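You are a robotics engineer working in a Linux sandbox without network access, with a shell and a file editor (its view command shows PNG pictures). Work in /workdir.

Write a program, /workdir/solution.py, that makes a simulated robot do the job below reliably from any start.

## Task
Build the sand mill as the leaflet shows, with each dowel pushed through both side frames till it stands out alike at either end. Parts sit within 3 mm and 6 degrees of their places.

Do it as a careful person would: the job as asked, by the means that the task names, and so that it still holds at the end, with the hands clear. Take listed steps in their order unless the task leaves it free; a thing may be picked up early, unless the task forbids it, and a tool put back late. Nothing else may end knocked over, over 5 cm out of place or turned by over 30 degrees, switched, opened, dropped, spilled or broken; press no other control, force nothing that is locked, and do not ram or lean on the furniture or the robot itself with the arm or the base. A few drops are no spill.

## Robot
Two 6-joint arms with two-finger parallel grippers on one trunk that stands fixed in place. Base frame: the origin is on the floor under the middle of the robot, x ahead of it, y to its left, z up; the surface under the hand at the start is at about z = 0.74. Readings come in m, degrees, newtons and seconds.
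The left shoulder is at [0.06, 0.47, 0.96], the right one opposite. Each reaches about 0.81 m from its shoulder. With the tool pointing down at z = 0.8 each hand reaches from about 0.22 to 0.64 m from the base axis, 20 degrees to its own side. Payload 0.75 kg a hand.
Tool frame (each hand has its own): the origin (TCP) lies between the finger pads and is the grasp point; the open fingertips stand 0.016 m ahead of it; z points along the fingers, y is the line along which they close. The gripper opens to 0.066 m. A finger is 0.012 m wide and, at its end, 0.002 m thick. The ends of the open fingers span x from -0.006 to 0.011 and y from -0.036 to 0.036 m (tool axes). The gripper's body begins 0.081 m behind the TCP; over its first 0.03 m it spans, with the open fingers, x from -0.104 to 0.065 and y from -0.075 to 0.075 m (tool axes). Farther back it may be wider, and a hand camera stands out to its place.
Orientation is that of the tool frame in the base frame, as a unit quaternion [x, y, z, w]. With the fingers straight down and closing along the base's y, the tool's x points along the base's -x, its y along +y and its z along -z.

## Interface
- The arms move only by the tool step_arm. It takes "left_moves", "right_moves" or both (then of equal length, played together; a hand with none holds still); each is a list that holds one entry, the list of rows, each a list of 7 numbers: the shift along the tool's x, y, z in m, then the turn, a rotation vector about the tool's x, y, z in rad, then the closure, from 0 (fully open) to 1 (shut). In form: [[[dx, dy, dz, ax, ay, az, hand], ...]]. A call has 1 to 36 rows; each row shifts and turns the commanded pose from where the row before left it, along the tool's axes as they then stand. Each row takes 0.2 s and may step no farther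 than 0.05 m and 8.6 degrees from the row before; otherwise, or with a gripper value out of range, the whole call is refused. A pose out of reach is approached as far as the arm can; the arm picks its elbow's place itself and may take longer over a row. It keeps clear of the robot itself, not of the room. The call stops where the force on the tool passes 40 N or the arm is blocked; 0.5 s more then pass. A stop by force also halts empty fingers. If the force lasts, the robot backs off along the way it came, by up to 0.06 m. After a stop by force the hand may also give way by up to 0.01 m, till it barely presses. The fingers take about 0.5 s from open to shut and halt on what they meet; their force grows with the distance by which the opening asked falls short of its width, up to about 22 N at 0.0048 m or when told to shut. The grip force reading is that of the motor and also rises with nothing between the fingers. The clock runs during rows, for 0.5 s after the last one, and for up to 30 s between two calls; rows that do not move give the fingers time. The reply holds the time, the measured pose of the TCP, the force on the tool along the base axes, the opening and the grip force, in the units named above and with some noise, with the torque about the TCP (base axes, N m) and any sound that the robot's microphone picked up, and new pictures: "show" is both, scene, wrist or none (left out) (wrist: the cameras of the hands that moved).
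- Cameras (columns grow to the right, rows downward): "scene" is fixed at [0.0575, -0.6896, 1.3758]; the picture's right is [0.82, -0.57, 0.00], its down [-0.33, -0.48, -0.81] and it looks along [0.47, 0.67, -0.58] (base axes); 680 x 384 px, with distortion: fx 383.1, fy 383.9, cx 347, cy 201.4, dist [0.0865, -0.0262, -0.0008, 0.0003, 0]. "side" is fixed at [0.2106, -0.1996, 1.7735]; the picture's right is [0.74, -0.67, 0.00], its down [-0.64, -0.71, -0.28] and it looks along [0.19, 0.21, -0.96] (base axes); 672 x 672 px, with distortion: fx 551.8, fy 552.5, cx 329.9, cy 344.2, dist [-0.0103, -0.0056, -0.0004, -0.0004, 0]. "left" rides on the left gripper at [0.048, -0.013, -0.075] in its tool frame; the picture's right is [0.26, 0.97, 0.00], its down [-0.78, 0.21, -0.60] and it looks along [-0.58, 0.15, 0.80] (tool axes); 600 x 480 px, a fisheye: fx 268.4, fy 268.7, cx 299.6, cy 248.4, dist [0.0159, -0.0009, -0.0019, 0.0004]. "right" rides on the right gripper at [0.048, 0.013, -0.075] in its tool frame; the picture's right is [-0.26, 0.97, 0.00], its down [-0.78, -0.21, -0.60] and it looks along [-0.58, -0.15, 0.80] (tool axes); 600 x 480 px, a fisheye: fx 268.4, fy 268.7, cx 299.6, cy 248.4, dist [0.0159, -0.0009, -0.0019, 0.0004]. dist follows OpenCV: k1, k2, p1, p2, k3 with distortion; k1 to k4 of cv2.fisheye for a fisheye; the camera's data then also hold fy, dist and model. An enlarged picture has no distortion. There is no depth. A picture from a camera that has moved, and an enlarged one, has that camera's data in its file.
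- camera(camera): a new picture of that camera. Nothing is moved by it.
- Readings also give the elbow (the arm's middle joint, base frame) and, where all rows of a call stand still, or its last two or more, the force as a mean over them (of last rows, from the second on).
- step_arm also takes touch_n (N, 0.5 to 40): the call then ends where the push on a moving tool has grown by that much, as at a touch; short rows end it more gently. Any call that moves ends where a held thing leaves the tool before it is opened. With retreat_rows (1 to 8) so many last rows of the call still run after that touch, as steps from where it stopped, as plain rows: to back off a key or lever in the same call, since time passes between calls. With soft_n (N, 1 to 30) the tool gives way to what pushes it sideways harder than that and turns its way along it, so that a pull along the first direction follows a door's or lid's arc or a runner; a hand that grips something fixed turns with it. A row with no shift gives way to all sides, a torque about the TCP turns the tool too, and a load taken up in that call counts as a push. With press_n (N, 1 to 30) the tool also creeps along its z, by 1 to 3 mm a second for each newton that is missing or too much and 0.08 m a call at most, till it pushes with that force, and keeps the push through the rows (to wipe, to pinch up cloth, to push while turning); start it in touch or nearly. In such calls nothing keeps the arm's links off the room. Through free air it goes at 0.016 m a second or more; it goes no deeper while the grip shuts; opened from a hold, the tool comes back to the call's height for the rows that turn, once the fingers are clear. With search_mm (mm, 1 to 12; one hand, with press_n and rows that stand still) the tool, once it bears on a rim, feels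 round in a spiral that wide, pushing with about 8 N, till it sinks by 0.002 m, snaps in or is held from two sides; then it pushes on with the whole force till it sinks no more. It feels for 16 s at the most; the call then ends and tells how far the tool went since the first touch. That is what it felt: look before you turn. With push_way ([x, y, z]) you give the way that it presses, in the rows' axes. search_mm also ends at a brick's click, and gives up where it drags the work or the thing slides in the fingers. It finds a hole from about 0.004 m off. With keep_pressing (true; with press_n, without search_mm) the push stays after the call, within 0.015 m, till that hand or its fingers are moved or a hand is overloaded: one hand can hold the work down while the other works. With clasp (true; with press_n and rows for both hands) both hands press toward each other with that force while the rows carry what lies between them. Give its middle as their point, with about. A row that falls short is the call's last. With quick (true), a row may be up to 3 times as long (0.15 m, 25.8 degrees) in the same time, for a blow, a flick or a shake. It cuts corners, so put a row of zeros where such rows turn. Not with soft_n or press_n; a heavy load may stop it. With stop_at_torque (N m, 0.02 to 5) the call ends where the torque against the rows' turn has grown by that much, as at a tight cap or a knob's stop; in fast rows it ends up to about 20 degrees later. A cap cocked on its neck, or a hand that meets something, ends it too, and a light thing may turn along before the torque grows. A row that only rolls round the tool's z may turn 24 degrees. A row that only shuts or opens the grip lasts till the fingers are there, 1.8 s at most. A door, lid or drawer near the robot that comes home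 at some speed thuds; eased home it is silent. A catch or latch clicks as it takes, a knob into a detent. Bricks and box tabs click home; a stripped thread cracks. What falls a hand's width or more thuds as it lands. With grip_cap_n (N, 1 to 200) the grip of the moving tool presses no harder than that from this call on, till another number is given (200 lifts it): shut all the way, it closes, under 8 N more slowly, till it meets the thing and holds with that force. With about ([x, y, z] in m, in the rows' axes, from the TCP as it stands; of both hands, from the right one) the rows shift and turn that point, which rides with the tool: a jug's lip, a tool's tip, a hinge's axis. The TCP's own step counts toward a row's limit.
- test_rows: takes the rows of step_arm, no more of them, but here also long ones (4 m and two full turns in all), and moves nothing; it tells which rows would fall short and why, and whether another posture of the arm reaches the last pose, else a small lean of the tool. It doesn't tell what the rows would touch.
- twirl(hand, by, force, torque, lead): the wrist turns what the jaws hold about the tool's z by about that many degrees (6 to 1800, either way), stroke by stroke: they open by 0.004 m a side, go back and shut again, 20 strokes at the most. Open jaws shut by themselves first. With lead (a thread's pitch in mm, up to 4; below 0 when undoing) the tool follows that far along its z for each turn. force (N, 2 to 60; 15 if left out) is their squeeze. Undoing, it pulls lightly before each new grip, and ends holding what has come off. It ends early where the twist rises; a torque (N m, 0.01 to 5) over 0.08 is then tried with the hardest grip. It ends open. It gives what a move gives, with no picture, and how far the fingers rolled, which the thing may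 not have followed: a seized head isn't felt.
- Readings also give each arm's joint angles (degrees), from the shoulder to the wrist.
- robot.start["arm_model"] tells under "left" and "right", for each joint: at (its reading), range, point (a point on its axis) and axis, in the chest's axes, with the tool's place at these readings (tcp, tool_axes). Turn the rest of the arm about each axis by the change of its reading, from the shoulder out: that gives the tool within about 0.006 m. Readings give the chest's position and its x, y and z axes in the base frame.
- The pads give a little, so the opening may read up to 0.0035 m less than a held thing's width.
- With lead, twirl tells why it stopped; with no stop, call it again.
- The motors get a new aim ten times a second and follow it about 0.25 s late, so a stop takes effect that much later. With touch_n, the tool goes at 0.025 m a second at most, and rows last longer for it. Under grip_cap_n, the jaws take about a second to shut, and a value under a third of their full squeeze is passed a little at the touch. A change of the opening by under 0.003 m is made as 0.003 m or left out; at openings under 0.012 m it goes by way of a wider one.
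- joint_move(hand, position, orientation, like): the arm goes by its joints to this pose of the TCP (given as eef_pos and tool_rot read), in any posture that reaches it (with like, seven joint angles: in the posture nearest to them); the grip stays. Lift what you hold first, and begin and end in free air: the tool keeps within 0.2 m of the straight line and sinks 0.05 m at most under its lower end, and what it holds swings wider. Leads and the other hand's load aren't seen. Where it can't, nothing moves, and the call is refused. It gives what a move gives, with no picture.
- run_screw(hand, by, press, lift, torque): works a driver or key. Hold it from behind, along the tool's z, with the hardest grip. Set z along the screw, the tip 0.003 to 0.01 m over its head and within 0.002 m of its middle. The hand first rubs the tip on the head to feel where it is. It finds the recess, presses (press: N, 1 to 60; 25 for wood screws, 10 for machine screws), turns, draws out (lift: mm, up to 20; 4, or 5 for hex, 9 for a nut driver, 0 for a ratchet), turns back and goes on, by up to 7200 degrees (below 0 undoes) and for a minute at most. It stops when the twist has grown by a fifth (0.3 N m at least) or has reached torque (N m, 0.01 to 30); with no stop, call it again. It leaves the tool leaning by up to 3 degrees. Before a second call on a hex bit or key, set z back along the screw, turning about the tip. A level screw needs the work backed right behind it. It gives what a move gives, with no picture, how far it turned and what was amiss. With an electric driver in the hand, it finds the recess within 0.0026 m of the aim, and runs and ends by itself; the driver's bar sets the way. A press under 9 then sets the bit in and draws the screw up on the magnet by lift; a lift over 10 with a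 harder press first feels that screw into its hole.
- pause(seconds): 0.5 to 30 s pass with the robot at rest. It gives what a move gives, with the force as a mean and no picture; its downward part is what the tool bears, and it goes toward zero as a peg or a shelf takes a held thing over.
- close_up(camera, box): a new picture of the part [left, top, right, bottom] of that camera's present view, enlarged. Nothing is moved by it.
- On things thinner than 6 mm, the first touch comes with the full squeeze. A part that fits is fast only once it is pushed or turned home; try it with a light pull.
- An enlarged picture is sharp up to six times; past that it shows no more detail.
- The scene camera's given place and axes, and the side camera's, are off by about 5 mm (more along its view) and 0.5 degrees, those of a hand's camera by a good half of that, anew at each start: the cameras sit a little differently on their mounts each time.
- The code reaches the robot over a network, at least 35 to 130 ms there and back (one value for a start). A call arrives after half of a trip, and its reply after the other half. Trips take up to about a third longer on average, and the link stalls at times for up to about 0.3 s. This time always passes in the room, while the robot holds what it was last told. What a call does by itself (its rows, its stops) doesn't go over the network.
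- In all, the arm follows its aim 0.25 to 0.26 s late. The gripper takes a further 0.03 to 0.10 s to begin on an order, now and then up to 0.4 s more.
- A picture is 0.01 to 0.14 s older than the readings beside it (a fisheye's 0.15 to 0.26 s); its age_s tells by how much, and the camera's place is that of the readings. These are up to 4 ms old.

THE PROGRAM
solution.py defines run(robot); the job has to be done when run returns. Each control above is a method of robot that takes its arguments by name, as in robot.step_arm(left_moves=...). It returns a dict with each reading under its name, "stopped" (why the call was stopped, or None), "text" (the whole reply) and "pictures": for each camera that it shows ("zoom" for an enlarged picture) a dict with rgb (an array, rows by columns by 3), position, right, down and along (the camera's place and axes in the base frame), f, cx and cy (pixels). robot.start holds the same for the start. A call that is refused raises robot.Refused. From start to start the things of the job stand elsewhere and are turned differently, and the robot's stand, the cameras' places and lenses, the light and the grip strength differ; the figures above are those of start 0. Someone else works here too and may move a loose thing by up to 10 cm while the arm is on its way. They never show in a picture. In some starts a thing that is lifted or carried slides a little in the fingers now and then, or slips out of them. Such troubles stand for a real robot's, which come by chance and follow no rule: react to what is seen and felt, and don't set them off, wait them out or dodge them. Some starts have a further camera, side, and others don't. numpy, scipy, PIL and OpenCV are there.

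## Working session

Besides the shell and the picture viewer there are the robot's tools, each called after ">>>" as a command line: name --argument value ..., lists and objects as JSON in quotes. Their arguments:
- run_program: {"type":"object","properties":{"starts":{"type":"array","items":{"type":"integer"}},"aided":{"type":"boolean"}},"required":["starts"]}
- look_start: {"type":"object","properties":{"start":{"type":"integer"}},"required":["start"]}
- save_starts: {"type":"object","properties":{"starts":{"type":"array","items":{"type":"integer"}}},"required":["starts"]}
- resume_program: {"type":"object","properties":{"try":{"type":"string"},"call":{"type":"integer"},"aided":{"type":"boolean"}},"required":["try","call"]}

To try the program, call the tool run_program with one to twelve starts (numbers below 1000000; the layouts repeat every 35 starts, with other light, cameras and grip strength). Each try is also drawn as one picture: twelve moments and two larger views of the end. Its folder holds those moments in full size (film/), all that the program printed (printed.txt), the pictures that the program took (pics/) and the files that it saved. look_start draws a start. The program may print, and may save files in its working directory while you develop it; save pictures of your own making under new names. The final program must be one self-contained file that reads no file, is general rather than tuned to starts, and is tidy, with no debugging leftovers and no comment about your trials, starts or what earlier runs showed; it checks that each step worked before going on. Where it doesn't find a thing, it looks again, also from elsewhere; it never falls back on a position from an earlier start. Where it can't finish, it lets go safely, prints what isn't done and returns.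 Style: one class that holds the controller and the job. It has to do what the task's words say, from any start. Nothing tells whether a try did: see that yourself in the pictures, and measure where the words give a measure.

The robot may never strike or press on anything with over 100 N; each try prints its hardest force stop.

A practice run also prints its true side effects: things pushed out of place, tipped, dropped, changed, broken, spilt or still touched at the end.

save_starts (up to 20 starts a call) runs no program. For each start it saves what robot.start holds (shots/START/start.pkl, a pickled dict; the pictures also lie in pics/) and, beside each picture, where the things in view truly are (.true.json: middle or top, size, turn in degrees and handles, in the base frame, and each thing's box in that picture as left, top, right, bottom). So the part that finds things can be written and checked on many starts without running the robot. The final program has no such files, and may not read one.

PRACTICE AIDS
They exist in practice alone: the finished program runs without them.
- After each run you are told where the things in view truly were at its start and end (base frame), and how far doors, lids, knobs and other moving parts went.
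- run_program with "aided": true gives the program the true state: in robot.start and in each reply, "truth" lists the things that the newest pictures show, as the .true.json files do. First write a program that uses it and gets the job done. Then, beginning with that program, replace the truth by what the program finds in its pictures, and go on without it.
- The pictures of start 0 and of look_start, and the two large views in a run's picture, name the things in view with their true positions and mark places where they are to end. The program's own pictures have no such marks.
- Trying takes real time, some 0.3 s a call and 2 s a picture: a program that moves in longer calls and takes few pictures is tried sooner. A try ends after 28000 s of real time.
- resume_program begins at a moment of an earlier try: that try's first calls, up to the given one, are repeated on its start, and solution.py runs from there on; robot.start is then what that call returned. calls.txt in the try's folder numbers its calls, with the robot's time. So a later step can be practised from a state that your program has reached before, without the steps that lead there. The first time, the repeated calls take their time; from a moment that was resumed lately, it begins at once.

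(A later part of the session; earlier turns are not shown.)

```bash
cd /workdir && cat src/i_job.py
```

```text
    # ------------------------------------------------------------ the job

    def across_frames(self, x, z):
        """The pose midway between the frames at a place of their outline, its y leading through both."""
        a, b = (apply(self.place(name), np.array([x, 0, z]) * MM) for name in self.frames)
        base = self.place("base")[:3, :3]
        y = unit(a - b) * np.sign((a - b) @ base[:, 1])
        ahead = unit(np.cross(y, base[:, 2]))
        return pose((a + b) / 2, np.column_stack([ahead, y, np.cross(ahead, y)]))

    def turn_costs(self, hand, goal, away):
        """The turns that leave the held part as it is, and how hard it is to set it in each."""
        name = self.held(hand)
        turns, short = symmetries(self.kind[name], 5), shift(y=-SHORT * (name in self.dowels))
        tools = self.bring(hand, goal @ turns @ short)
        cost = self.efforts(hand, tools, self.opening[hand] + 1, self.scatter(hand, tools), self.obstacles(but=[name]), away)
        if np.isinf(cost.min()):
            self.hold[hand] = None
            raise Setback(f"the {name} lies badly in the fingers")
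        order = np.argsort(cost)[:np.isfinite(cost).sum()]
        return turns[order], cost[order]

    def offset(self, name, goal, way):
        """How far the part's leading end is beside its line into the goal, and how far it has to go."""
        points = SHAPES[self.kind[name]]["points"]
        ahead = points @ goal[:3, :3].T @ way
        points = points[ahead > ahead.max() - 13 * MM]
        rest = apply(goal, points) - apply(self.place(name), points)
        return norm(rest - np.outer(rest @ way, way)).max() / MM, (rest @ way).max() / MM

    def bring(self, hand, goal):
        """The pose of the tool at which the held part is at the goal."""
        return goal @ inv(self.local[self.held(hand)])

    def jostled(self, mm=0.7, lean=0.3):
        """Allows for the mill having given way to a touch: it slides, and its frames lean in their slots."""
        self.loosen("base", spread((mm, mm, 0.05), (0.03, 0.03, 0.4 * mm)))
        together, coupled = np.zeros(len(self.cover)), self.parent["deck"] == "base"
        for name in self.kind:
            if self.parent[name] == "base" and name != "tray":
                slide = adjoint(inv(self.local[name])) @ np.r_[-Y * self.local[name][2, 3] * DEG, 0, 0, 0]
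                together[self.block[name]] = own = (LEANING if name in self.frames else slide) * lean
                self.loosen(name, spread(0.1, 0.05) * (name not in self.frames) + np.outer(own, own) * (0.02 if coupled else 0.5))
        self.cover += np.outer(together, together)

    def line_up(self, hand, goal, way, distance, mates, mouth=None):
        """Brings the held part in line with the goal, that many millimetres before it, as both cameras see it."""
        name = self.held(hand)
        for _ in range(4):
            self.line(hand, self.bring(hand, pose(-distance * MM * way) @ goal()), 0.3)
            self.loosen(name, self.slip(name, 0.5, 1))
            before = self.offset(name, goal(), way)[0]
            mate, *_, part = zip(*(self.look(eye, *mates, name, at=mouth) for eye in (OTHER[hand], hand)))
            if not any(part):
                raise Setback(f"the {name} has slipped", name)
            if False in mate and not any(mate):
                raise Setback(f"the {mates[0]} isn't where it was", mates[0])
            say('   lined up',before,self.offset(name, goal(), way))
            if self.offset(name, goal(), way)[0] < 1.5:
                return

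    def advance(self, hand, goal, depth, way=-Z):
        """Moves the held part that way to the goal; False if it is stopped. Around the mouth, which lies so many
        millimetres before the goal, it goes in small steps, and it enters only in line."""
        name, stalls, waits = self.held(hand), 0, 0
        aside, left = self.offset(name, goal(), way)
        least = left
        while left > 1.2 and stalls < 3:
            wait = depth - 1 < left < depth + 6 and aside > 1.0 and waits < 6
            step = max(0, left - 14, min(left - 3, depth + 3) if left > depth - 4 else 0)
            to_go = max(left, depth + 2) if wait else step - 2 * stalls
            self.line(hand, self.bring(hand, pose(-to_go * MM * way) @ goal()), 0.12, to_go > depth - 2 and not stalls)
            aside, left = self.offset(name, goal(), way)
            waits, stalls, least = waits + wait, 0 if wait or least - left > 1 else stalls + 1, min(least, left)
            say('   advance %.1f -> %.1f aside %.1f'%(to_go,left,aside),self.reply[hand+'_ft_force'])
        return left < 3

    def mill(self):
        """The parts that a dowel is measured against."""
        return ["base", *(name for name in (*self.frames, "deck") if name in self.fitted)]

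    def aligned(self, name, goal):
        """The goal for a round part, turned about its axis as the part is."""
        return goal @ nearest(symmetries(self.kind[name], 1), inv(goal) @ self.place(name))

    def to_go(self, dowel):
        """How many millimetres a dowel that has entered its hole is short of its place."""
        return -(inv(self.fitted[dowel]()) @ self.place(dowel))[1, 3] / MM

    def thread(self, dowel):
        """Takes in that a dowel's axis leads through the holes that it has passed."""
        for y in (-25, 25):
            hole = (inv(self.place(dowel)) @ self.fitted[dowel]() @ shift(y=y))[:3, 3]
            if abs(hole[1]) < 45 * MM:
                self.assume((adjoint(pose(-hole)) @ self.rates(dowel, "base"))[[0, 2]], hole[::2], 0.3 * MM)

    def track(self, hand):
        """Measures the held dowel and the mill, either of which may have given way."""
        name = self.held(hand)
        self.jostled(0.7, 1.2)
        self.loosen(name, self.slip(name, 0.5, 2))
        for eye in (OTHER[hand], hand):
            self.look(eye, *self.mill(), name)

    def leading(self, hand, goal):
        """The tool's pose in the goal's axes at which the held dowel lies there."""
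        return inv(goal) @ self.bring(hand, self.aligned(self.held(hand), goal))

    def twist(self, hand, goal, lead, step):
        """Turns the held dowel to and fro about its axis while the hand goes on by so many millimetres.
        Pushed without turning, a dowel wedges itself in its hole."""
        share, boxes = np.linspace(0, 1, 13)[1:], self.obstacles(hand, [*self.frames, *WHEELS])
        along = (inv(goal) @ self.place(hand) @ inv(lead))[1, 3] / MM + step * (0.3 + 0.7 * share)
        for swing in SWINGS:
            tools = goal @ shift(y=along) @ about(1, swing * np.sin(2 * np.pi * share)) @ lead
            q = self.joints(hand, tools)
            if np.isfinite(strain(q)).all() and np.abs(np.diff(q, axis=0)).max() < 10 * DEG:
                gaps = self.gaps(hand, q, boxes, self.opening[hand])
                if gaps.min() > min(4 * MM, gaps[-1] - 2 * MM):
                    break
        say('   twist',swing,'%.1f'%step)
        self.play(hand, tools, np.sign(step) * goal[:3, 1])

    def course(self, goal, slope):
        """The line along which a dowel is led to its goal: a little high, since the frames lift easily, and downhill
        by so many degrees, since a frame that leans with the push then clamps it less."""
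        hole, turn = apply(goal, -25 * MM * Y), exp(np.r_[0, 0, 0, slope * DEG * np.cross(Z, goal[:3, 1])])
        return pose(hole + (0.3 + 0.35 * abs(slope)) * MM * Z) @ turn @ pose(-hole) @ goal

    def enter(self, hand, goal, slope=0):
        """Brings the held dowel's tip into the hole of the nearer frame."""
        name, way = self.held(hand), goal()[:3, 1]

        def course():
            return self.course(goal(), slope)

        for _ in range(5):
            self.adrift.add(hand)
            self.surplus.clear()
            self.line_up(hand, course, way, 81, self.mill(), apply(goal(), -0.028 * Y))
            self.advance(hand, lambda: course() @ shift(y=-75.5), 0.5, way)
            self.twist(hand, course(), self.leading(hand, course()), self.offset(name, course(), way)[1] - 71)
            self.track(hand)
            aside, left = self.offset(name, goal(), way)
            say('   ENTERED',aside,left,np.round([self.lean(f) for f in self.frames],1),mmdeg(self.place('base'))[[0,1,5]])
            if aside < 2.5 and left < 73.5:
                self.fitted[name] = goal
                return
        raise Setback(f"the {name} doesn't find its hole")

    def centre(self, hand, goal, slope):
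        """Holds a wheel on its dowel's course, its hub close behind the nearer frame: leaning with the push, that
        frame would clamp the dowel."""
        wheel, way = self.held(hand), goal()[:3, 1]
        self.loosen(wheel, self.slip(wheel, 0.2, 1))
        self.look(hand, *self.mill(), wheel)
        along = (self.place("base") - goal())[:3, 3] @ way - HUB_REACH * MM
        place = pose(along * way + 0.2 * MM * Z) @ self.aligned(wheel, self.course(goal(), slope))
        for tolerance in np.arange(0.6, 1.2, 0.05):
            off = np.abs((place - self.place(wheel))[:3, 3] @ self.place("base")[:3, :3] * [1, 0.7, 1]).max()
            if off < tolerance * MM and self.resting[hand] is not None:
                break
            self.line(hand, self.bring(hand, place), 0.12, wheel not in self.fitted, True)
        post = inv(self.place("base")) @ pose((place - self.place(wheel))[:3, 3]) @ self.place(hand)
        say('   centred',round(tolerance,2),mmdeg(inv(self.place("base"))@self.place(wheel)@inv(place)@pose(place[:3,3],self.place("base")[:3,:3]))[3:],(self.place(wheel)-place)[:3,3]@self.place("base")[:3,:3]/MM)
        return post

    def depth(self, dowel, frame):
        """How many millimetres a dowel's tip has come into the nearer (0) or the farther (1) frame."""
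        goal = self.fitted[dowel]()
        middles = sorted((inv(goal) @ self.place(name) @ shift(z=(inv(self.place(name)) @ goal)[2, 3] / MM))[1, 3] for name in self.frames)
        return 51 - self.to_go(dowel) - middles[frame] / MM

    def feed(self, hand, left, enough, slope=0):
        """Twists the held dowel on, or back, for as many millimetres as are left; False if it doesn't get there.
        Where it lags, it backs off before it can drag the mill along, and the hands aim anew."""
        name, other, origin = self.held(hand), OTHER[hand], self.place("base")
        goal, wheel = self.fitted[name], self.held(other)
        lead, least, stalls, lags = self.leading(hand, goal()), abs(left()), 0, 0
        while stalls < 12 and norm((self.place("base") - origin)[:3, 3]) < 25 * MM:
            if lags == 3:
                self.surplus.clear()
                self.twist(hand, self.course(goal(), slope), lead, -3 * np.sign(left()))
                self.surplus.clear()
                if wheel:
                    del self.firm[other]
                self.adrift.update({*HANDS} - {*self.firm})
                self.track(hand)
                lead, lags = self.leading(hand, goal()), 0
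            if wheel and other not in self.firm:
                self.stand_firm(other, self.centre(other, goal, slope))
            before, step = left(), np.sign(left()) * min(1.15 * abs(left()), 3 if lags else 4.5)
            self.twist(hand, self.course(goal(), slope), lead, step)
            self.track(hand)
            fed(self,hand,stalls,lags,left())
            if wheel and (inv(self.place(name)) @ self.place(wheel))[1, 3] < 63 * MM:
                self.fitted[wheel] = goal
            if abs(left()) < enough + 0.3 * min(stalls, 3):
                return True
            lags = lags + 1 if (before - left()) * step < 0.45 * step ** 2 else 0
            stalls, least = (0, abs(left())) if abs(left()) < least - 1.5 else (stalls + 1, least)
        return False

    def pull_out(self, hand):
        """Twists the held dowel back out of the nearer frame."""
        name = self.held(hand)
        self.surplus.clear()
        self.feed(hand, lambda: -6 - self.depth(name, 0), 2.5, SLOPE_OUT)
        if self.depth(name, 0) < 0:
            del self.fitted[name]
            self.fitted.pop(self.held(OTHER[hand]), None)

    def seat(self, name, target, depth, mates, parent, force=4):
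        """Sets a part straight down into its place, which it enters by that many millimetres."""
        away = (depth + 20) * MM * Z
        self.empty_hands(but=name)
        hand = self.fetch(name, self.worth(name, target()[None], away))
        turn = self.turn_costs(hand, target(), away)[0][0]
        tools = self.bring(hand, shift(z=[0, depth + 20]) @ target() @ turn)
        self.clear_for(hand, tools, None)
        self.go(hand, self.joints(hand, tools[1]))
        self.check_hold(hand)
        self.watch(OTHER[hand], apply(target(), SHAPES[self.kind[name]]["points"].mean(0) / 2), [name, *mates],
                   hand_shapes(hand, tools[0], self.opening[hand] + SLACK))
        if self.look(OTHER[hand], *mates, name, close=True)[0] is False:
            raise Setback(f"the {mates[0]} isn't where it was", mates[0])
        for _ in range(3):
            self.line_up(hand, lambda: target() @ turn, -Z, depth + 6, mates)
            if self.advance(hand, lambda: target() @ turn, depth):
                self.press(hand, -force * Z)
            self.jostled()
            self.loosen(name, self.slip(name, 2, 1.5))
            for eye in (hand, OTHER[hand]):
                self.look(eye, *mates, name)
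            if self.offset(name, target() @ turn, -Z)[1] < 3:
                break
            self.line(hand, shift(z=8) @ self.place(hand), 0.15, False)
        else:
            self.hold[hand] = None
            raise Setback(f"the {name} didn't go in")
        self.let_go(hand, parent, steady=target() @ turn if name in self.frames else None)
        self.fitted[name] = target
        self.jostled(0.7, 1.5)
        self.look(OTHER[hand], *mates, name, close=True)
        self.check_seat(name)
        if name in self.frames:
            lean = exp(-self.lean(name) * LEANING)
            self.add(name, "base", inv(self.place("base")) @ target() @ lean, spread(0.15, 0.08) + np.outer(LEANING, LEANING))
        self.settle()

    def check_seat(self, *names):
        self.examine(*names)
        for name in names:
            off = inv(self.fitted[name]()) @ self.place(name)
            if norm(off[:3, 3]) > 2.8 * MM or off[2, 2] < np.cos(5 * DEG):
                del self.fitted[name]
                raise Setback(f"the {name} doesn't sit in its place")

    def first_hold(self, name, target, away, hands):
        value = self.worth(name, target @ shift(y=[-SHORT, SHORT] if name in self.dowels else [0]), away, hands)
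        return {hand: np.where(np.arange(len(value[hand])) == 0, value[hand], np.inf) for hand in HANDS}

    def take_up(self, dowel, wheel, target):
        """Gets a dowel ready beside the mill, and then a wheel into the other hand."""
        holder, pusher, along = self.holder, OTHER[self.holder], 0.1 * target()[:3, 1]
< truncated lines 267-306 >
...       def goal():
            return target() @ roll

        def waiting():
            return pose(-MM * way) @ target() @ turn

        self.go(pusher, self.joints(pusher, self.bring(pusher, goal() @ shift(y=-110))))
        self.check_hold(pusher)
        self.go(holder, self.joints(holder, self.bring(holder, self.across_frames(0, 165) @ turn)))
        self.check_hold(holder)
        self.go(pusher, self.joints(pusher, self.bring(pusher, goal() @ shift(y=-110))), False)
        self.look(holder, *self.mill())
        if abs(self.worst_lean()) > 2:
            raise Setback("the frames lean")
        self.line_up(holder, waiting, -Z, 62, self.mill())
        self.advance(holder, lambda: shift(z=26) @ waiting(), 14)
        self.line(pusher, self.bring(pusher, goal() @ shift(y=-88)), 0.3)
        self.loosen(wheel, self.slip(wheel, 1, 2))
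        for eye in (pusher, holder):
            self.look(eye, *self.mill(), wheel, at=self.place(wheel)[:3, 3])
        if not self.advance(holder, waiting, 40):
            raise Setback(f"the {wheel} wheel didn't go in")
        self.centre(holder, goal, SLOPE_IN)
        self.enter(pusher, goal, SLOPE_IN)
        self.push_home(pusher)
        self.settle()

    def sweep(self, hand, way, length):
        """The room that a hand needs to go on that way for so many millimetres, twisting what it holds."""
        axes = self.place(self.held(hand) or hand)
        swings = axes @ about(1, [-SWINGS[0], SWINGS[0]] if self.held(hand) else [0]) @ inv(axes)
        return [shape for share, swing in product((0.5, 1), swings)
                for shape in hand_shapes(hand, pose(share * length * MM * way) @ swing @ self.place(hand), 24)]

    def push_home(self, hand):
        """Twists the held dowel through both frames; above the deck, the fingertips push it the last bit.
        A wheel is held till the dowel lies in both frames: let go sooner, it would cock and clamp the dowel."""
        name, other = self.held(hand), OTHER[hand]
        way, short = self.fitted[name]()[:3, 1], SHORT * ("deck" in self.fitted)
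        if self.held(other):
            if not self.feed(hand, lambda: 6.5 - self.depth(name, 1), 2, SLOPE_IN):
                raise Setback(f"the {name} doesn't go through")
            self.let_go(other, "base", 110)
            self.brace(other, way, name, self.sweep(hand, way, self.to_go(name)))
            self.track(hand)
        if not self.feed(hand, lambda: self.to_go(name) - short, 0.7):
            raise Setback(f"the {name} doesn't go home")
        status(self)
        self.let_go(hand, "base", 25)
        self.jostled(0.7, 1)
        self.loosen(name, spread((0.3, 1.5, 0.3), 0.5))
        if short:
            self.nudge(name, [hand], braced=True)
        else:
            self.unbrace(other, way)

    def resume(self, dowel):
        """Takes hold again of a dowel that is only part of the way in, and pushes it home."""
        target, left = self.fitted[dowel], abs(self.to_go(dowel))
        turns = symmetries("dowel", 5)
        turns = turns[turns[:, 1, 1] * self.to_go(dowel) > 0]
        way, tools = (target() @ turns[0])[:3, 1], target() @ turns @ PUSHING
        costs = {hand: self.efforts(hand, tools, 10, 0, self.obstacles(but=[dowel]), left * MM * way) for hand in HANDS}
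        hand = min(HANDS, key=lambda h: costs[h].min())
        if np.isinf(costs[hand].min()):
            raise Setback(f"the end of the {dowel} is out of reach")
        roll = turns[costs[hand].argmin()]
        turn = nearest(symmetries("dowel", 5), inv(self.place(dowel)) @ target() @ roll)
        self.grip(hand, dowel, 0, turn @ HOLDS["dowel"]["tool"][0])
        self.fitted[dowel] = lambda: target() @ roll
        self.line(hand, self.bring(hand, self.aligned(dowel, target() @ roll @ shift(y=-left))), 0.12, False)
        wheel = dict(zip(self.dowels, WHEELS)).get(dowel)
        if wheel is None or self.depth(dowel, 1) > 3 and wheel in self.fitted:
            self.brace(OTHER[hand], way, dowel, self.sweep(hand, way, left))
        elif wheel in self.fitted:
            self.catch(OTHER[hand], wheel, target(), self.sweep(hand, way, left - 18))
        else:
            self.pull_out(hand)
            raise Setback(f"the {dowel} has missed its wheel")
        self.track(hand)
        self.push_home(hand)

    def catch(self, hand, wheel, target, keep_clear):
        """Takes hold again of a wheel that hangs on its dowel."""
        self.add(wheel, "base", inv(self.place("base")) @ self.aligned(wheel, target), spread((1, 2, 1), (2, 15, 2)))
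        grasps = symmetries(wheel, 5) @ HOLDS[wheel]["tool"][0]
        tools, boxes = self.place(wheel) @ grasps, self.obstacles(but=[wheel], more=keep_clear)
        costs = self.efforts(hand, tools, 38, self.scatter(hand, tools), boxes, 0.06 * Z)
        if np.isinf(costs.min()):
            raise Setback(f"the {wheel} wheel is hard to get at")
        tool = tools[costs.argmin()]
        above = self.joints(hand, tool @ shift(z=-np.arange(110, 59, -10)))
        self.set_opening(hand, FULL_OPENING)
        self.go(hand, above[np.isfinite(strain(above)).argmax()], False)
        self.look(hand, *self.mill(), wheel, at=target[:3, 3])
        self.grip(hand, wheel, 0, nearest(grasps, inv(self.place(wheel)) @ tool))

    def lean(self, frame):
        return (inv(self.place("base")) @ self.place(frame))[1, 2] / DEG

    def worst_lean(self):
        return max(map(self.lean, self.frames), key=abs) if {*NAMES["frame"]} <= {*self.fitted} else 0

    def worst_dowel(self):
        """How many millimetres the dowel is off its place that is the farthest off, and its name."""
        return max(((abs(self.to_go(name)), name) for name in self.dowels if name in self.fitted), default=(0, None))

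    def vagueness(self, name):
        """How far, in millimetres, a fitted part's ends may be from where they are thought to be in the mill."""
        kind = self.kind[name]
        scale = np.repeat([1, norm(SHAPES[kind]["points"]).max()], 3)
        if HOLDS[kind]["axis"] is not None:
            scale[3 + HOLDS[kind]["axis"]] = 0
        return np.sqrt((np.diag(self.doubt(name, "base")) * scale ** 2).max()) / MM

    def examine(self, *names):
        """Measures fitted parts against the base, from new places as long as one of them is in doubt."""
        for hand in HANDS:
            self.look(hand, "base", *names)
        for hand in HANDS * 2 + (None,):
            for name in {*names} & {*self.dowels}:
                self.thread(name)
            vague = [name for name in names if self.vagueness(name) > 0.8]
            say('   vague',[(n,round(self.vagueness(n),2)) for n in names])
            if not vague:
                return
            if hand is None:
                raise Setback(f"the {vague[0]} isn't where it was put", vague[0])
            self.watch(hand, apply(self.place(vague[0]), SHAPES[self.kind[vague[0]]]["points"]).mean(0), ["base", *vague])
            self.look(hand, "base", *names, close=True)

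    def brace_plan(self, hand, way, watched=None, keep_clear=()):
        """The cost, the tool's pose on the base, and the opening with which a hand would brace the mill."""
        base = self.place("base")
        tools, openings, cost = BRACES["deck" in self.fitted]
        tools = about(2, 180 * (way @ base[:3, 1] < 0)) @ tools
        beside = self.beside(way) @ base @ tools
        cost = self.efforts(hand, beside, openings - SLACK, cost, self.obstacles(more=keep_clear), 0 * Z)
        cost += 0.3 * np.nan_to_num(np.abs(self.joints(hand, beside) - self.q[hand]).max(1))
        for k in np.flatnonzero(np.isfinite(cost)) if watched else ():
            gap = self.gaps(hand, self.joints(hand, beside[k]), boxes_of(keep_clear), openings[k])
            cost[k] += 4 * max(1 - gap / 0.04, 0) ** 2 - 0.4 * self.insight(hand, beside[k], watched)
        return cost.min(), tools[cost.argmin()], openings[cost.argmin()]

    def beside(self, way):
        """The shift that takes bracing fingers clear of frames which lean that way."""
        lean = max(self.lean(name) * np.sign(way @ self.place("base")[:3, 1]) for name in self.frames)
        return pose((5 * MM + 0.16 * DEG * (lean if "deck" in self.fitted else max(lean, 0))) * way)

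    def brace(self, hand, way, watched=None, keep_clear=(), beyond=0):
        """Stands the frames upright and holds them against a push that way: leaning, they would clamp a dowel.
        Frames that a dowel keeps splayed come parallel if they are pushed some millimetres beyond, to their stops."""
        cost, tool, opening = self.brace_plan(hand, way, watched, keep_clear)
        if np.isinf(cost):
            raise Setback(f"the {hand} hand can't steady the frames")
        if not watched:
            self.clear_for(hand, self.place("base") @ tool @ shift(z=[0, -45]), opening)
        self.set_opening(hand, opening)
        self.go(hand, self.joints(hand, self.beside(way) @ self.place("base") @ tool @ shift(z=-45)), not watched)
        self.look(hand, *self.mill())
        for back in (18, 0):
            self.line(hand, self.beside(way) @ self.place("base") @ tool @ shift(z=-back), 0.3)
        if beyond:
            self.line(hand, pose(-beyond * MM * way) @ self.place("base") @ tool, 0.1, False)
        self.line(hand, self.place("base") @ tool, 0.1, False)
        self.stand_firm(hand, tool)
        self.surplus.pop(hand, None)
        self.jostled(0.4, 2.5)
        for name in self.frames:
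            change = self.lean(name) + beyond / 2.6 * np.sign(way @ self.place("base")[:3, 1])
            if change * way @ self.place("base")[:3, 1] > 0:
                self.assume(self.rates(name, "base")[3:4], [change * DEG], DEG)
        self.look(hand, *self.mill())
        say('   braced',mmdeg(inv(self.place("base") @ tool)@self.place(hand)),'lean',[round(self.lean(f),1) for f in self.frames])

    def unbrace(self, hand, way):
        self.line(hand, pose(4 * MM * way) @ self.place(hand) @ shift(z=-3), 0.15)
        self.draw_back(hand, 45)
        self.jostled(0.3, 1.5)

    def nudge(self, dowel, hands=HANDS, braced=False):
        """Pushes a dowel by its end, with shut fingertips, till it stands out alike. Gripped, it would bind."""
        target, sign = self.fitted[dowel], np.sign(self.to_go(dowel))
        way, turns = sign * target()[:3, 1], symmetries("dowel", 5)
        tips = (turns[turns[:, 1, 1] * sign > 0, None] @ FINGERTIPS).reshape(-1, 4, 4)

        def tool(to_go, tip):
            return pose(-to_go * MM * way) @ target() @ tip

        def left():
            return sign * self.to_go(dowel)

        costs = {hand: self.efforts(hand, tool(0, tips), -SLACK, 0, self.obstacles(but=[dowel]), (left() + 15) * MM * way)
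                 + np.nan_to_num(np.abs(self.joints(hand, tool(0, tips)) - self.q[hand]).max(1)) * (4 if braced else 0.3)
                 for hand in hands}
        hand = min(hands, key=lambda h: costs[h].min())
        if np.isinf(costs[hand].min()):
            raise Setback(f"the end of the {dowel} is out of reach")
        tip, mates = tips[costs[hand].argmin()], ["base", *self.frames, dowel]
        self.set_opening(hand, 0)
        self.go(hand, self.joints(hand, tool(left() + 15, tip)), not braced)
        if not braced:
            self.brace(OTHER[hand], way, dowel, self.sweep(hand, way, left() + 15))
        for eye in (OTHER[hand], hand):
            self.look(eye, *mates, at=apply(self.place(dowel), np.zeros(3)) if eye != hand else None)
        self.trim(hand, tool(left() + 4, tip), 1.0)
        for _ in range(10):
            say('   nudge left',left(),mmdeg(inv(tool(left(),tip))@self.place(hand)),'lean',[round(self.lean(f),1) for f in self.frames],self.reply[hand+'_ft_force'])
            if left() < 0.7:
                break
            self.line(hand, tool(max(left() - 8, 0.25 * left() - 0.5), tip), 0.1, False)
            pushed = max((self.place(hand) - tool(left(), tip))[:3, 3] @ way, 0)
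            self.local[dowel] = inv(self.place("base")) @ pose(pushed * way) @ self.place(dowel)
            self.jostled(0.4, 0.7)
            self.loosen(dowel, spread((0.2, 1, 0.2), 0.2))
            for eye in (OTHER[hand], hand):
                self.look(eye, *mates)
        self.line(hand, tool(20, tip), 0.3)
        self.unbrace(OTHER[hand], way)

    def gauge(self, dowel):
        """Measures from close by how many millimetres a dowel is off its place."""
        self.loosen(dowel, spread((0.2, 2, 0.2), 0.2))
        for hand in HANDS:
            self.watch(hand, self.place(dowel)[:3, 3], ["base", dowel])
            self.look(hand, *self.mill(), dowel, close=True)
            self.thread(dowel)
        return abs(self.to_go(dowel))

    def settle(self):
        """Sees to it that the frames stand upright and the dowels stand out alike."""
        for attempt in range(10):
            self.examine(*(name for name in self.fitted if name in (*self.frames, *self.dowels, "deck")))
            status(self)
            off, dowel = self.worst_dowel()
            allowed = 2.0 if "hopper" in self.fitted or attempt > 4 else 1.4
            if off > 23 or off > 4 and attempt % 4 == 3:
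                self.resume(dowel)
            elif abs(self.worst_lean()) > (0.9 if "deck" in self.fitted and attempt < 3 else 1.3):
                way = np.sign(self.worst_lean()) * self.place("base")[:3, 1]
                hand = min(HANDS, key=lambda h: self.brace_plan(h, way)[0])
                splayed = dowel and np.ptp([self.lean(name) for name in self.frames]) > 1.5 and attempt % 3 == 1
                self.brace(hand, way, beyond=8 if splayed and "deck" not in self.fitted else 0)
                self.unbrace(hand, way)
            elif off < allowed:
                return
            elif self.gauge(dowel) > allowed:
                self.nudge(dowel)
        raise Setback("the mill doesn't come straight")

    def pin(self, dowel, hole):
        """Pushes a dowel through the tabs above the deck."""
        def target():
            return self.across_frames(*HOLES[hole])

        self.empty_hands(but=dowel)
        self.clear_site()
        _, hand, way, _ = self.push_plan(self.place("base"), hole, HANDS, self.obstacles(but=[dowel]))
        if hand is None:
            raise Setback(f"there is no room to push the {dowel} in")
        self.fetch(dowel, self.first_hold(dowel, target(), 0.1 * way, [hand]))
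        rolls, costs = self.turn_costs(hand, target(), 0.1 * way)
        roll = rolls[np.argmin(costs + 10 * ((target() @ rolls)[:, :3, 1] @ way < 0))]
        tools = self.bring(hand, target() @ roll @ shift(y=[0, -50, -100]))
        self.clear_for(hand, tools, None)
        self.go(hand, self.joints(hand, tools[2]))
        self.check_hold(hand)
        way = (target() @ roll)[:3, 1]
        self.brace(OTHER[hand], way, "deck", self.sweep(hand, way, 100))
        self.enter(hand, lambda: target() @ roll)
        self.push_home(hand)
        self.settle()
```

```bash
cd /workdir && sed -n 260,312p src/i_job.py; cat src/k_run.py
```

```text
    def first_hold(self, name, target, away, hands):
        value = self.worth(name, target @ shift(y=[-SHORT, SHORT] if name in self.dowels else [0]), away, hands)
        return {hand: np.where(np.arange(len(value[hand])) == 0, value[hand], np.inf) for hand in HANDS}

    def take_up(self, dowel, wheel, target):
        """Gets a dowel ready beside the mill, and then a wheel into the other hand."""
        holder, pusher, along = self.holder, OTHER[self.holder], 0.1 * target()[:3, 1]
        self.empty_hands(but=dowel)
        if self.parent[dowel] not in HANDS:
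            self.review()
        self.clear_site()
        if not self.at_hand(wheel, holder):
            self.put_aside(wheel, holder)
        self.fetch(dowel, self.first_hold(dowel, target(), along, [pusher]))
        roll = self.turn_costs(pusher, target(), along)[0][0]
        self.go(pusher, self.joints(pusher, self.bring(pusher, target() @ roll @ shift(y=-110))))
        self.check_hold(pusher)
        self.fetch(wheel, self.first_hold(wheel, target(), 0.06 * Z, [holder]))
        if not self.held(pusher):
            raise Setback(f"the {wheel} wheel is hard to get at")

    def pair(self, target):
        """The turns for the held wheel and the held dowel at which the two hands have the most room."""
        holder, pusher = self.holder, OTHER[self.holder]
        rolls, roll_costs = self.turn_costs(pusher, target, 0.1 * target[:3, 1])
        pushing = self.joints(pusher, self.bring(pusher, target @ rolls @ shift(y=-20)))
        roll_costs = roll_costs + 0.3 * np.abs(pushing - self.q[pusher]).max(1)
        best = (np.inf,)
        for turn, cost in zip(*self.turn_costs(holder, target, 0.06 * Z)):
            shapes = [s for tool in self.bring(holder, shift(z=[0, 40]) @ target @ turn) for s in hand_shapes(holder, tool, 52)]
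            total = cost + roll_costs + 3 * np.maximum(1 - self.gaps(pusher, pushing, boxes_of(shapes), 11) / 0.04, 0) ** 2
            if total.min() < best[0]:
                best = (total.min(), turn, rolls[total.argmin()])
        return best[1:]

    def axle(self, dowel, hole, wheel):
        """Holds a wheel between the frames and pushes a dowel through all three."""
        def target():
            return self.across_frames(*HOLES[hole])

        holder, pusher = self.holder, OTHER[self.holder]
        if (self.held(holder), self.hold.get(holder), self.held(pusher), self.hold.get(pusher)) != (wheel, 0, dowel, 0):
            self.take_up(dowel, wheel, target)
        turn, roll = self.pair(target())
        way = (target() @ roll)[:3, 1]

        def goal():
            return target() @ roll

        def waiting():
            return pose(-MM * way) @ target() @ turn

        self.go(pusher, self.joints(pusher, self.bring(pusher, goal() @ shift(y=-110))))

    def assemble(self):
        """Does the steps of the leaflet that are still to do."""
        if self.missing(*HOLDS):
            self.survey()
        if not (self.fitted or self.dowels and np.allclose(self.site, self.place("base"), atol=0.03)):
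            self.empty_hands(but="base")
            self.place_base()
            back = inv(self.place("base"))
            self.frames = sorted(NAMES["frame"], key=lambda name: self.place(name)[0, 3])
            self.dowels = sorted(NAMES["dowel"], key=lambda name: norm((back @ self.place(name))[:3, 3]))
            self.first_side = np.sign((back @ self.place(self.frames[0]))[1, 3])

        def on(part, x=0, y=0, z=0):
            return lambda: self.place(part) @ shift(x, y, z)

        steps = [(self.seat, "tray", on("base", z=-12), 12, ["base"], "base"),
                 (self.seat, self.frames[0], on("base", y=25 * self.first_side), 11, ["base"], "base"),
                 (self.seat, self.frames[1], on("base", y=-25 * self.first_side), 11, ["base"], "base"),
                 (self.axle, self.dowels[0], "low axle", "yellow"),
                 (self.axle, self.dowels[1], "high axle", "red"),
                 (self.seat, "deck", lambda: self.across_frames(0, 140), 27, self.frames, "base"),
                 (self.pin, self.dowels[2], "low pin"),
                 (self.pin, self.dowels[3], "high pin"),
                 (self.seat, "hopper", on("deck", -14, 0, -6), 12, ["deck"], "deck"),
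                 (self.seat, "sieve", on("hopper", z=37), 7, ["deck", "hopper"], "hopper")]
        for step, name, *details in steps:
            if name not in self.fitted:
                step(name, *details)
        self.check_seat("hopper", "sieve")

    # ------------------------------------------------------------ setbacks

    def withdraw(self, hand):
        """Takes a hand out of a narrow place, the way that it came."""
        name = self.held(hand)
        if name in self.fitted and name in self.dowels and self.depth(name, 1) < 2:
            wheel = dict(zip(self.dowels, WHEELS)).get(name)
            if wheel not in self.fitted or self.parent[wheel] in HANDS:
                self.pull_out(hand)
        if name in self.fitted:
            return self.let_go(hand, "base", 30 if name in self.dowels else 110)
        if name is None:
            if self.closure[hand] == 1:
                self.set_opening(hand, self.opening[hand] + SLACK, 3)
            way = -self.place(hand)[:3, 2]
        elif name in self.dowels and self.gaps(hand, self.q[hand], boxes_of([(SITE, self.place("base"))])) < -0.04:
            way = -self.place(name)[:3, 1]
        else:
            way = Z
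        tools = pose(np.arange(0, 0.121, 0.01)[:, None] * way) @ self.place(hand)
        q = self.joints(hand, tools)
        reach = np.isfinite(q).all(1).cumprod().sum()
        gaps = self.gaps(hand, q[:reach], self.obstacles(hand)).clip(max=0.015)
        if gaps.argmax():
            self.line(hand, tools[gaps.argmax()], 0.15, False)

    def empty_hands(self, but=None):
        """Sets down what the hands hold: properly if that can be done, else just as it is."""
        for hand in HANDS:
            name = self.held(hand)
            try:
                if name not in (None, but):
                    self.put_aside(name, self.holder if name in WHEELS else None)
            except Setback:
                if self.dropped(hand) or self.parent[name] not in HANDS:
                    raise
                self.lay_down(self.parent[name])
                self.find(name)

    def dropped(self, hand):
        """Whether the part that a hand should hold is gone."""
        return bool(self.held(hand)) and self.opening[hand] < min(self.gripped[hand] / 3, 2)

    def recover(self, suspects, again):
        """After a setback: frees the hands, and finds out where everything is."""
        self.adrift, self.firm = {*HANDS}, {}
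        self.take(self.robot.pause(seconds=1.0))
        self.lost.update(name for name in suspects if name in self.kind and self.parent[name] not in HANDS)
        for hand in filter(self.dropped, HANDS):
            name = self.held(hand)
            self.attach(name, "base" if name in self.fitted else None)
            self.loosen(name, self.jolt(name))
            if name not in self.fitted:
                self.local[name][2, 3] = TABLE_TOP
                self.lost.add(name)
        for hand in sorted(HANDS, key=lambda hand: self.held(hand) not in self.dowels):
            self.withdraw(hand)
        for hand in HANDS:
            name = self.held(hand)
            if name in suspects:
                self.loosen(name, self.jolt(name))
                if not self.held(OTHER[hand]) and self.watch(OTHER[hand], self.place(name)[:3, 3], [name]):
                    self.look(OTHER[hand], name)
                again |= self.look(hand, name)[0] is False
        if self.fitted:
            self.jostled(2, 2)
        off, dowel = self.worst_dowel()
        if off > 23:
            self.loosen(dowel, spread(3, 6))
            self.thread(dowel)
        self.find_lost()
        if again or off > 3 or abs(self.worst_lean()) > 2:
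            self.empty_hands()
        if not self.missing(*HOLDS) and not any(map(self.held, HANDS)):
            self.review()
            self.settle()

    def find_lost(self):
        while self.lost:
            name = min(self.lost)
            self.find(name)
            self.lost.discard(name)

    def build(self):
        """Builds the mill, and takes the work up again after setbacks. True if it is done."""
        setbacks = []
        while sum(done == len(self.fitted) for done, _ in setbacks) < 8 and len(setbacks) < 25:
            try:
                if setbacks:
                    self.recover(setbacks[-1][1][1:], setbacks.count(setbacks[-1]) > 1)
                self.assemble()
                return True
            except Failure as error:
                print("Giving up:", error)
                break
            except Exception as error:
                setbacks.append((len(self.fitted), error.args if isinstance(error, Setback) else (repr(error),)))
                print("Setback:", setbacks[-1][1][0])
                say('SETBACK',error.args,[f.name for f in traceback.extract_tb(error.__traceback__)][1:],'' if isinstance(error,Setback) else 'BUG '+traceback.format_exc())
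        return False

    def finish(self):
        """Sets down what the hands still hold, and takes them out of the way. What fails is tried once more."""
        self.firm = {}
        for step in (*(partial(self.withdraw, hand) for hand in HANDS), self.empty_hands,
                     *(partial(self.step_aside, hand) for hand in HANDS)):
            for _ in range(2):
                try:
                    step()
                    break
                except Exception as error:
                    print("While clearing away:", error)

    def run(self):
        done = self.build()
        self.finish()
        if done:
            print("The sand mill is built.")
        else:
            parts = [name for kind in HOLDS for name in NAMES.get(kind, [kind]) if name not in ("base", *self.fitted)]
            print("Not done:", "fitting the " + ", ".join(parts) if parts else "the last check of the mill")


def run(robot):
    SandMill(robot).run()
```

```bash
cd /workdir && cat src/e_core.py; cat src/a_head.py
```

```text
# ---------------------------------------------------------------- the controller and the job

MODEL_ERROR = spread(0.15, 0.12)
CLEARANCE, LIFT = 22 * MM, 30 * MM
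# Ever bolder searches for a route: waypoints, loss of room at an end, its gain with distance, clearance, risk to a load.
ROUTE_ROUNDS = ((70, 2 * MM, 0.15, CLEARANCE, 4), (140, 2 * MM, 0.08, 18 * MM, 5), (220, 3 * MM, 0.03, 14 * MM, 30))
EVIDENCE = 0.6


class Setback(Exception):
    """A step didn't go as planned. The message may be followed by the name of a part that has to be looked for."""


class Failure(Exception):
    """The job can't be finished."""


class SandMill:
    def __init__(self, robot):
        self.robot = robot
        self.dice = np.random.default_rng(0)
        self.parent, self.local, self.block, self.kind = {}, {}, {}, {}
        self.cover = np.zeros((0, 0))
        self.q, self.opening, self.offsets = {}, {}, {}
        self.aim, self.closure, self.resting = {}, {}, {}
        self.adrift, self.firm, self.surplus = {*HANDS}, {}, {}
        self.shoulder, self.table_tone, self.lens = {}, {}, {}
        self.hold, self.gripped, self.lost = {}, {}, set()
        self.frames, self.dowels, self.fitted = [], [], {}
        self.site, self.holder, self.first_side, self.reserved = None, None, 1, []
        self.table, self.surveyed = ConvexHull(GROUND.reshape(-1, 3)[:, :2]).equations, False
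        start = robot.start
        for hand in HANDS:
            picture = start["pictures"][hand]
            axes = Rotation.from_matrix(np.array([picture[k] for k in ("right", "down", "along")]).T).as_matrix()
            shoulder = np.add(start["chest position"], start["arm_model"][hand]["point"][1])
            self.shoulder[hand], self.offsets[hand], self.lens[hand] = shoulder, np.zeros(6), picture
            self.add(hand + " stand", None, pose(shoulder), spread(4, 0.4))
            self.add(hand + " arm", hand + " stand", np.eye(4), np.diag(([0.5, 0.5, 0.5, 2, 1.5, 2] * np.array(DEG)) ** 2))
            self.add(hand, hand + " arm", np.eye(4), spread(0.35, 0.1))
            self.q[hand] = self.posture(start, hand)
            mount = inv(pose(shoulder) @ forward(self.q[hand])) @ pose(picture["position"], axes)
            self.add(hand + " camera", hand, mount, spread((2.5, 2.5, 3.5), 0.35))
            self.aim[hand], self.closure[hand], self.resting[hand] = aims_for(self.q[hand], 0), 0.0, self.q[hand]
        self.take(start)

    # ------------------------------------------------------------ what is known
    # Stands, arms, hands, cameras and parts form a tree of poses. Each has six numbers in the filter:
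    # a small motion in its own axes or, for an arm, the errors of its six joints.

    def add(self, name, parent, T, doubt, kind=None):
        if name not in self.block:
            self.block[name] = slice(len(self.cover), len(self.cover) + 6)
            self.cover = np.pad(self.cover, (0, 6))
        block = self.block[name]
        self.cover[block], self.cover[:, block] = 0, 0
        self.cover[block, block] = doubt
        self.parent[name], self.local[name] = parent, T
        if kind:
            self.kind[name] = kind

    def place(self, name):
        return np.eye(4) if name is None else self.place(self.parent[name]) @ self.local[name]

    def rates(self, name, seen_from=None):
        """How the pose of one thing, seen from another, changes with the numbers in the filter."""
        if name is None:
            return np.zeros((6, len(self.cover)))
        rates = adjoint(inv(self.local[name])) @ self.rates(self.parent[name])
        rates[:, self.block[name]] = jacobian(self.q[name[:-4]]) if name.endswith(" arm") else np.eye(6)
        if seen_from:
            rates -= adjoint(inv(self.place(name)) @ self.place(seen_from)) @ self.rates(seen_from)
        return rates

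    def doubt(self, name, seen_from=None):
        rates = self.rates(name, seen_from)
        return rates @ self.cover @ rates.T

    def loosen(self, name, doubt):
        self.cover[self.block[name], self.block[name]] += doubt

    def learn(self, rates, matrix, vector):
        """Takes in a measurement, given as an information matrix and vector."""
        across = self.cover @ rates.T
        gain = across @ np.linalg.inv(np.eye(len(rates)) + matrix @ rates @ across)
        self.cover = self.cover - gain @ matrix @ across.T
        self.cover = (self.cover + self.cover.T) / 2
        change = gain @ vector
        for name, block in self.block.items():
            if name.endswith(" arm"):
                self.offsets[name[:-4]] += change[block]
                self.local[name] = forward(self.q[name[:-4]] + self.offsets[name[:-4]])
            else:
                self.local[name] = self.local[name] @ exp(change[block])

    def assume(self, rates, changes, deviation):
        """Takes in something that has to be so: numbers that have these rates are to change by that much."""
        self.learn(rates, np.eye(len(rates)) / deviation ** 2, np.asarray(changes) / deviation ** 2)

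    def attach(self, name, parent):
        """From now on the part moves with that parent."""
        change = np.eye(len(self.cover))
        change[self.block[name]] = self.rates(name, parent)
        self.local[name], self.parent[name] = inv(self.place(parent)) @ self.place(name), parent
        self.cover = change @ self.cover @ change.T

    def turn_round(self, name):
        """Names the axes of a part that is the same both ways round the other way."""
        change = np.eye(len(self.cover))
        change[self.block[name], self.block[name]] = adjoint(about(2, 180))
        self.local[name], self.cover = self.local[name] @ about(2, 180), change @ self.cover @ change.T

    def held(self, hand):
        return next((name for name in self.kind if self.parent[name] == hand), None)

    def carried_by(self, name, carrier):
        return name is not None and (name == carrier or self.carried_by(self.parent[name], carrier))

    def posture(self, reply, hand):
        """The joint angles, made finer with the reading of the tool's pose."""
        q = np.delete(reply[hand + "_joint angles"], 2) * JOINT_SIGNS[hand] * DEG
        read = pose(reply[hand + "_eef_pos"] - self.shoulder[hand],
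                    Rotation.from_quat(reply[hand + "_tool_rot"]).as_matrix())
        rates = jacobian(q)
        weighted = rates.T @ np.linalg.inv(spread(0.1, 0.04))
        return q + np.linalg.solve(weighted @ rates + np.eye(6) / (0.035 * DEG) ** 2,
                                   weighted @ log(inv(forward(q)) @ read))

    def take(self, reply):
        """Takes in the readings. What is left of an arm's error fades as the arm moves on."""
        self.reply = reply
        for hand in HANDS:
            q, block = self.posture(reply, hand), self.block[hand]
            keep = np.exp(-np.abs(q - self.q[hand]).sum() / 0.8)
            self.cover[block] *= keep
            self.cover[:, block] *= keep
            self.loosen(hand, (1 - keep ** 2) * spread(0.35, 0.1) + spread(0.05, 0.015))
            self.local[hand] = exp(keep * log(self.local[hand]))
            self.local[hand + " arm"] = forward(q + self.offsets[hand])
            self.q[hand], self.opening[hand] = q, reply[hand + "_opening"] / MM

    def joints(self, hand, T):
        """The joint readings at which the tool truly has that pose."""
        return backward(inv(self.place(hand + " stand")) @ T @ inv(self.local[hand])) - self.offsets[hand]

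    def tool(self, hand, q):
        return self.place(hand + " stand") @ forward(q + self.offsets[hand]) @ self.local[hand]

    # ------------------------------------------------------------ moving the arms

    def anchor(self, hand):
        """Sets the commanded pose anew where it isn't known well, at the place where the arm is.
        The robot refuses that while its arms are close together; then it has to wait."""
        aim = aims_for(self.q[hand], 0)
        with suppress(self.robot.Refused):
            self.take(self.robot.joint_move(hand=hand, position=(aim[:3, 3] + self.shoulder[hand]).tolist(),
                                            orientation=Rotation.from_matrix(aim[:3, :3]).as_quat().tolist()))
            self.aim[hand], self.resting[hand] = aim, self.q[hand]
            self.adrift.discard(hand)

    def send(self, aims):
        """Plays poses for one or both hands. An arm that has none is asked to stay where it is;
        if it creeps away from there, its commanded pose must lie farther that way."""
        count = max(len(poses) for poses in aims.values())
        moves, ends, self.firm = {}, {}, {hand: T for hand, T in self.firm.items() if hand not in aims}
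        for hand in (hand for hand in HANDS if hand not in self.firm):
            if hand not in aims and self.resting[hand] is not None:
                creep = log(inv(forward(self.resting[hand])) @ forward(self.q[hand]))
                if hand in self.adrift or norm(creep[:3]) < 0.7 * MM:
                    continue
                self.aim[hand] = self.aim[hand] @ exp(creep * 1.5 * MM / norm(creep[:3]))
                say('   creep',hand,creep[:3]/MM)
            if hand in self.adrift:
                self.anchor(hand)
            poses = aims[hand] if hand in aims else aims_for(self.q[hand][None], 0)
            poses = np.concatenate([self.aim[hand][None], poses, np.repeat(poses[-1:], count - len(poses), 0)])
            moves[hand + "_moves"] = [np.c_[log(inv(poses[:-1]) @ poses[1:]), [self.closure[hand]] * count].tolist()]
            ends[hand], self.resting[hand] = poses[-1], None if hand in aims else self.q[hand]
        self.take(self.robot.step_arm(**moves))
        self.aim.update(ends)
        if self.reply["stopped"]:
            self.aim.update({hand: aims_for(self.q[hand], 0) for hand in ends})
            self.adrift, self.resting, self.firm = {*HANDS}, dict(self.q), {}
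            raise Setback(f"the arm {self.reply['stopped']}")

    def follow(self, hand, path, speed=1.0, free=True, stay=False, retry=True):
        """Runs from the present posture along a path of postures, starting and ending softly, if need be ready to stay there.
        Where the tool comes to rest in free air tells how far off the commanded pose is."""
        path = np.vstack([self.q[hand], path])
        lengths = pace(path, speed)
        if lengths[-1] > 30:
            path = resample(path, lengths, np.linspace(0, lengths[-1], 81))
            self.follow(hand, path[1:41], speed, free)
            return self.follow(hand, path[41:], speed, free)
        ramp = 1 + int(np.ceil(min(2.5, np.sqrt(lengths[-1]))))
        rate = np.convolve(np.ones(int(np.ceil(lengths[-1] + 1e-6))), np.ones(ramp))
        rows = resample(path, lengths, np.r_[0, np.cumsum(rate)] / rate.sum() * lengths[-1])
        way = np.clip(np.diff(rows, axis=0) * (rate.sum() / rate)[:, None] / (0.08 * DEG), -1, 1)
        aims = aims_for(rows[1:], way)[[*range(len(way)), *[-1] * (3 if stay else 1)]]
        self.send({hand: np.concatenate([aims, aims_for(rows[-1:], 0)]) if stay else aims})
        self.resting[hand] = self.q[hand] if stay else None
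        miss = log(inv(forward(path[-1])) @ forward(self.q[hand]))
        if free and (norm(miss[:3]) > 8 * MM or norm(miss[3:]) > 3 * DEG):
            self.adrift.add(hand)
            say('   short',hand,miss[:3]/MM,self.q[hand]/DEG)
            if not retry or norm(miss[:3]) > 25 * MM:
                raise Setback(f"the {hand} arm fell short")
            return self.follow(hand, path[-1:], 0.3, free, stay, False)
        if free:
            limit = np.repeat([2 * MM, 0.4 * DEG], 3)
            self.aim[hand] = self.aim[hand] @ exp((0.3 if lengths[-1] > 3 else 0.12) * np.clip(miss, -limit, limit))

    def line(self, hand, T, speed=1.0, free=True, stay=False):
        path = self.joints(hand, straight(self.place(hand), T, 12))
        if not np.isfinite(path).all() or np.abs(np.diff(path, axis=0)).max() > 25 * DEG:
            raise Setback("a straight move leads out of reach")
        self.follow(hand, path[1:], speed, free, stay)

    def trim(self, hand, T, mm=1.2, speed=0.3):
        """A short move through free air, repeated while the tool comes to rest farther off than that."""
        for _ in range(4):
            if norm((self.place(hand) - T)[:3, 3]) > mm * MM or norm(log(inv(T) @ self.place(hand))[3:]) > mm * DEG:
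                self.line(hand, T, speed)

    def set_opening(self, hand, opening, rows=2):
        """Stands still with the fingers that many millimetres apart (None: as they are)."""
        if opening is not None:
            self.closure[hand] = float(np.clip(1 - opening / FULL_OPENING, 0, 1))
        self.send({hand: np.repeat(aims_for(self.q[hand][None], 0), rows, 0)})
        self.resting[hand] = self.q[hand]

    def stand_firm(self, hand, T):
        """Leaves a hand commanded to that pose on the base, so that it resists a push instead of settling where it is pushed to."""
        self.send({hand: aims_for(self.joints(hand, self.place("base") @ T)[None], 0)})
        self.firm[hand] = T

    def play(self, hand, tools, way):
        """Runs a hand through a few poses that lie close together, one a row, pushing that way against a hand that
        stands firm. The joints give way, the waists most, which would turn the push aside and cock the work.
        Each joint is therefore commanded beyond its angle by what it has fallen short of, the push itself apart."""
        wanted, firm = {other: self.place("base") @ T[None] for other, T in self.firm.items()} | {hand: tools}, self.firm
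        aims = {}
        for name, poses in wanted.items():
            q = np.vstack([self.q[name], self.joints(name, poses)])
            if not np.abs(np.diff(q, axis=0)).max() < 15 * DEG:
                raise Setback("a small move leads out of reach")
            ways = np.clip(np.diff(q, axis=0) / (0.05 * DEG), -1, 1) * (name == hand)
            aims[name] = aims_for(q[1:] + self.surplus.get(name, 0), ways)[[*range(len(poses)), -1]]
        self.send(aims)
        self.firm = firm
        for name, poses in wanted.items():
            lag = (poses[-1] - self.place(name))[:3, 3] @ way * (name == hand)
            miss, aside = self.joints(name, pose(np.outer([0, -lag], way)) @ poses[-1]) - self.q[name]
            self.surplus[name] = np.clip(0.8 * self.surplus.get(name, 0) + np.r_[miss[0], 0.6 * aside[1:]], -0.8 * DEG, 0.8 * DEG)
            say('   surplus',name,miss/DEG,self.surplus[name]/DEG)

    def press(self, hand, force):
        """Leans on what the tool touches with that force (base axes), and eases off again."""
        q = self.q[hand]
        lean = COMPLIANCE * (jacobian(q)[:3].T @ (force @ self.place(hand)[:3, :3]))
        share = np.array([0.2, 0.4, 0.6, 0.8, 1, 1, 1])[:, None]
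        self.send({hand: aims_for(q + share * lean, np.clip(lean / (0.3 * DEG), -1, 1))})
        self.set_opening(hand, None)
"""Builds the sand mill with two arms and their hand cameras.

Pictures are matched against models of the parts. One Kalman filter keeps the poses of all parts
together with the errors of both arms, so that each picture also calibrates the arm that took it.
"""
from contextlib import suppress
from functools import partial
from itertools import product

import cv2
import numpy as np
from scipy.sparse.csgraph import dijkstra
from scipy.spatial import ConvexHull
from scipy.spatial.transform import Rotation

cv2.setNumThreads(1)
MM = 1e-3
DEG = np.pi / 180
X, Y, Z = np.eye(3)
TABLE_TOP = 0.74


# ---------------------------------------------------------------- rigid motions
# Poses are 4 x 4 matrices; most of these functions also take stacks of them.

def spin(axis, angle):
    """The turn about axis 0, 1 or 2."""
    turn = np.zeros(np.shape(angle) + (3, 3))
    a, b = (axis + 1) % 3, (axis + 2) % 3
    turn[..., axis, axis] = 1
    turn[..., a, a] = turn[..., b, b] = np.cos(angle)
    turn[..., b, a] = np.sin(angle)
    turn[..., a, b] = -turn[..., b, a]
    return turn


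def pose(place=(0, 0, 0), turn=np.eye(3)):
    T = np.zeros(np.broadcast_shapes(np.shape(place)[:-1], turn.shape[:-2]) + (4, 4))
    T[..., :3, :3], T[..., :3, 3], T[..., 3, 3] = turn, place, 1
    return T


def shift(x=0, y=0, z=0):
    """A pure shift, given in millimetres."""
    return pose(np.stack(np.broadcast_arrays(x, y, z), -1) * MM)


def about(axis, degrees):
    return pose(turn=spin(axis, np.asarray(degrees) * DEG))


def inv(T):
    back = np.swapaxes(T[..., :3, :3], -1, -2)
    return pose(-(back @ T[..., :3, 3:])[..., 0], back)


def apply(T, points):
    moved = np.asarray(points) @ np.swapaxes(T[..., :3, :3], -1, -2)
    return moved + (T[..., :3, 3] if np.ndim(points) == 1 else T[..., None, :3, 3])


def exp(step):
    """The pose of a six-vector of shift and rotation vector."""
    return pose(step[..., :3], Rotation.from_rotvec(step[..., 3:]).as_matrix())


def log(T):
    return np.concatenate([T[..., :3, 3], Rotation.from_matrix(T[..., :3, :3]).as_rotvec()], -1)


def adjoint(T):
    """Maps a small motion given in T's own axes to the axes that T is given in."""
    A = np.zeros((6, 6))
    A[:3, :3] = A[3:, 3:] = T[:3, :3]
    A[:3, 3:] = np.cross(T[:3, 3], T[:3, :3].T).T
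    return A


def norm(v):
    return np.sqrt(np.einsum("...i,...i", v, v))


def unit(v):
    return v / np.maximum(norm(v), 1e-12)[..., None]


def nearest(turns, T):
    """The one of these turns that is most like the pose's."""
    return turns[np.einsum("kij,ij->k", turns[:, :3, :3], T[:3, :3]).argmax()]


def spread(mm, degrees):
    """A six-by-six covariance from deviations of place and turn (one value or three each)."""
    return np.diag(np.r_[np.broadcast_to(mm, 3) * MM, np.broadcast_to(degrees, 3) * DEG] ** 2)
```

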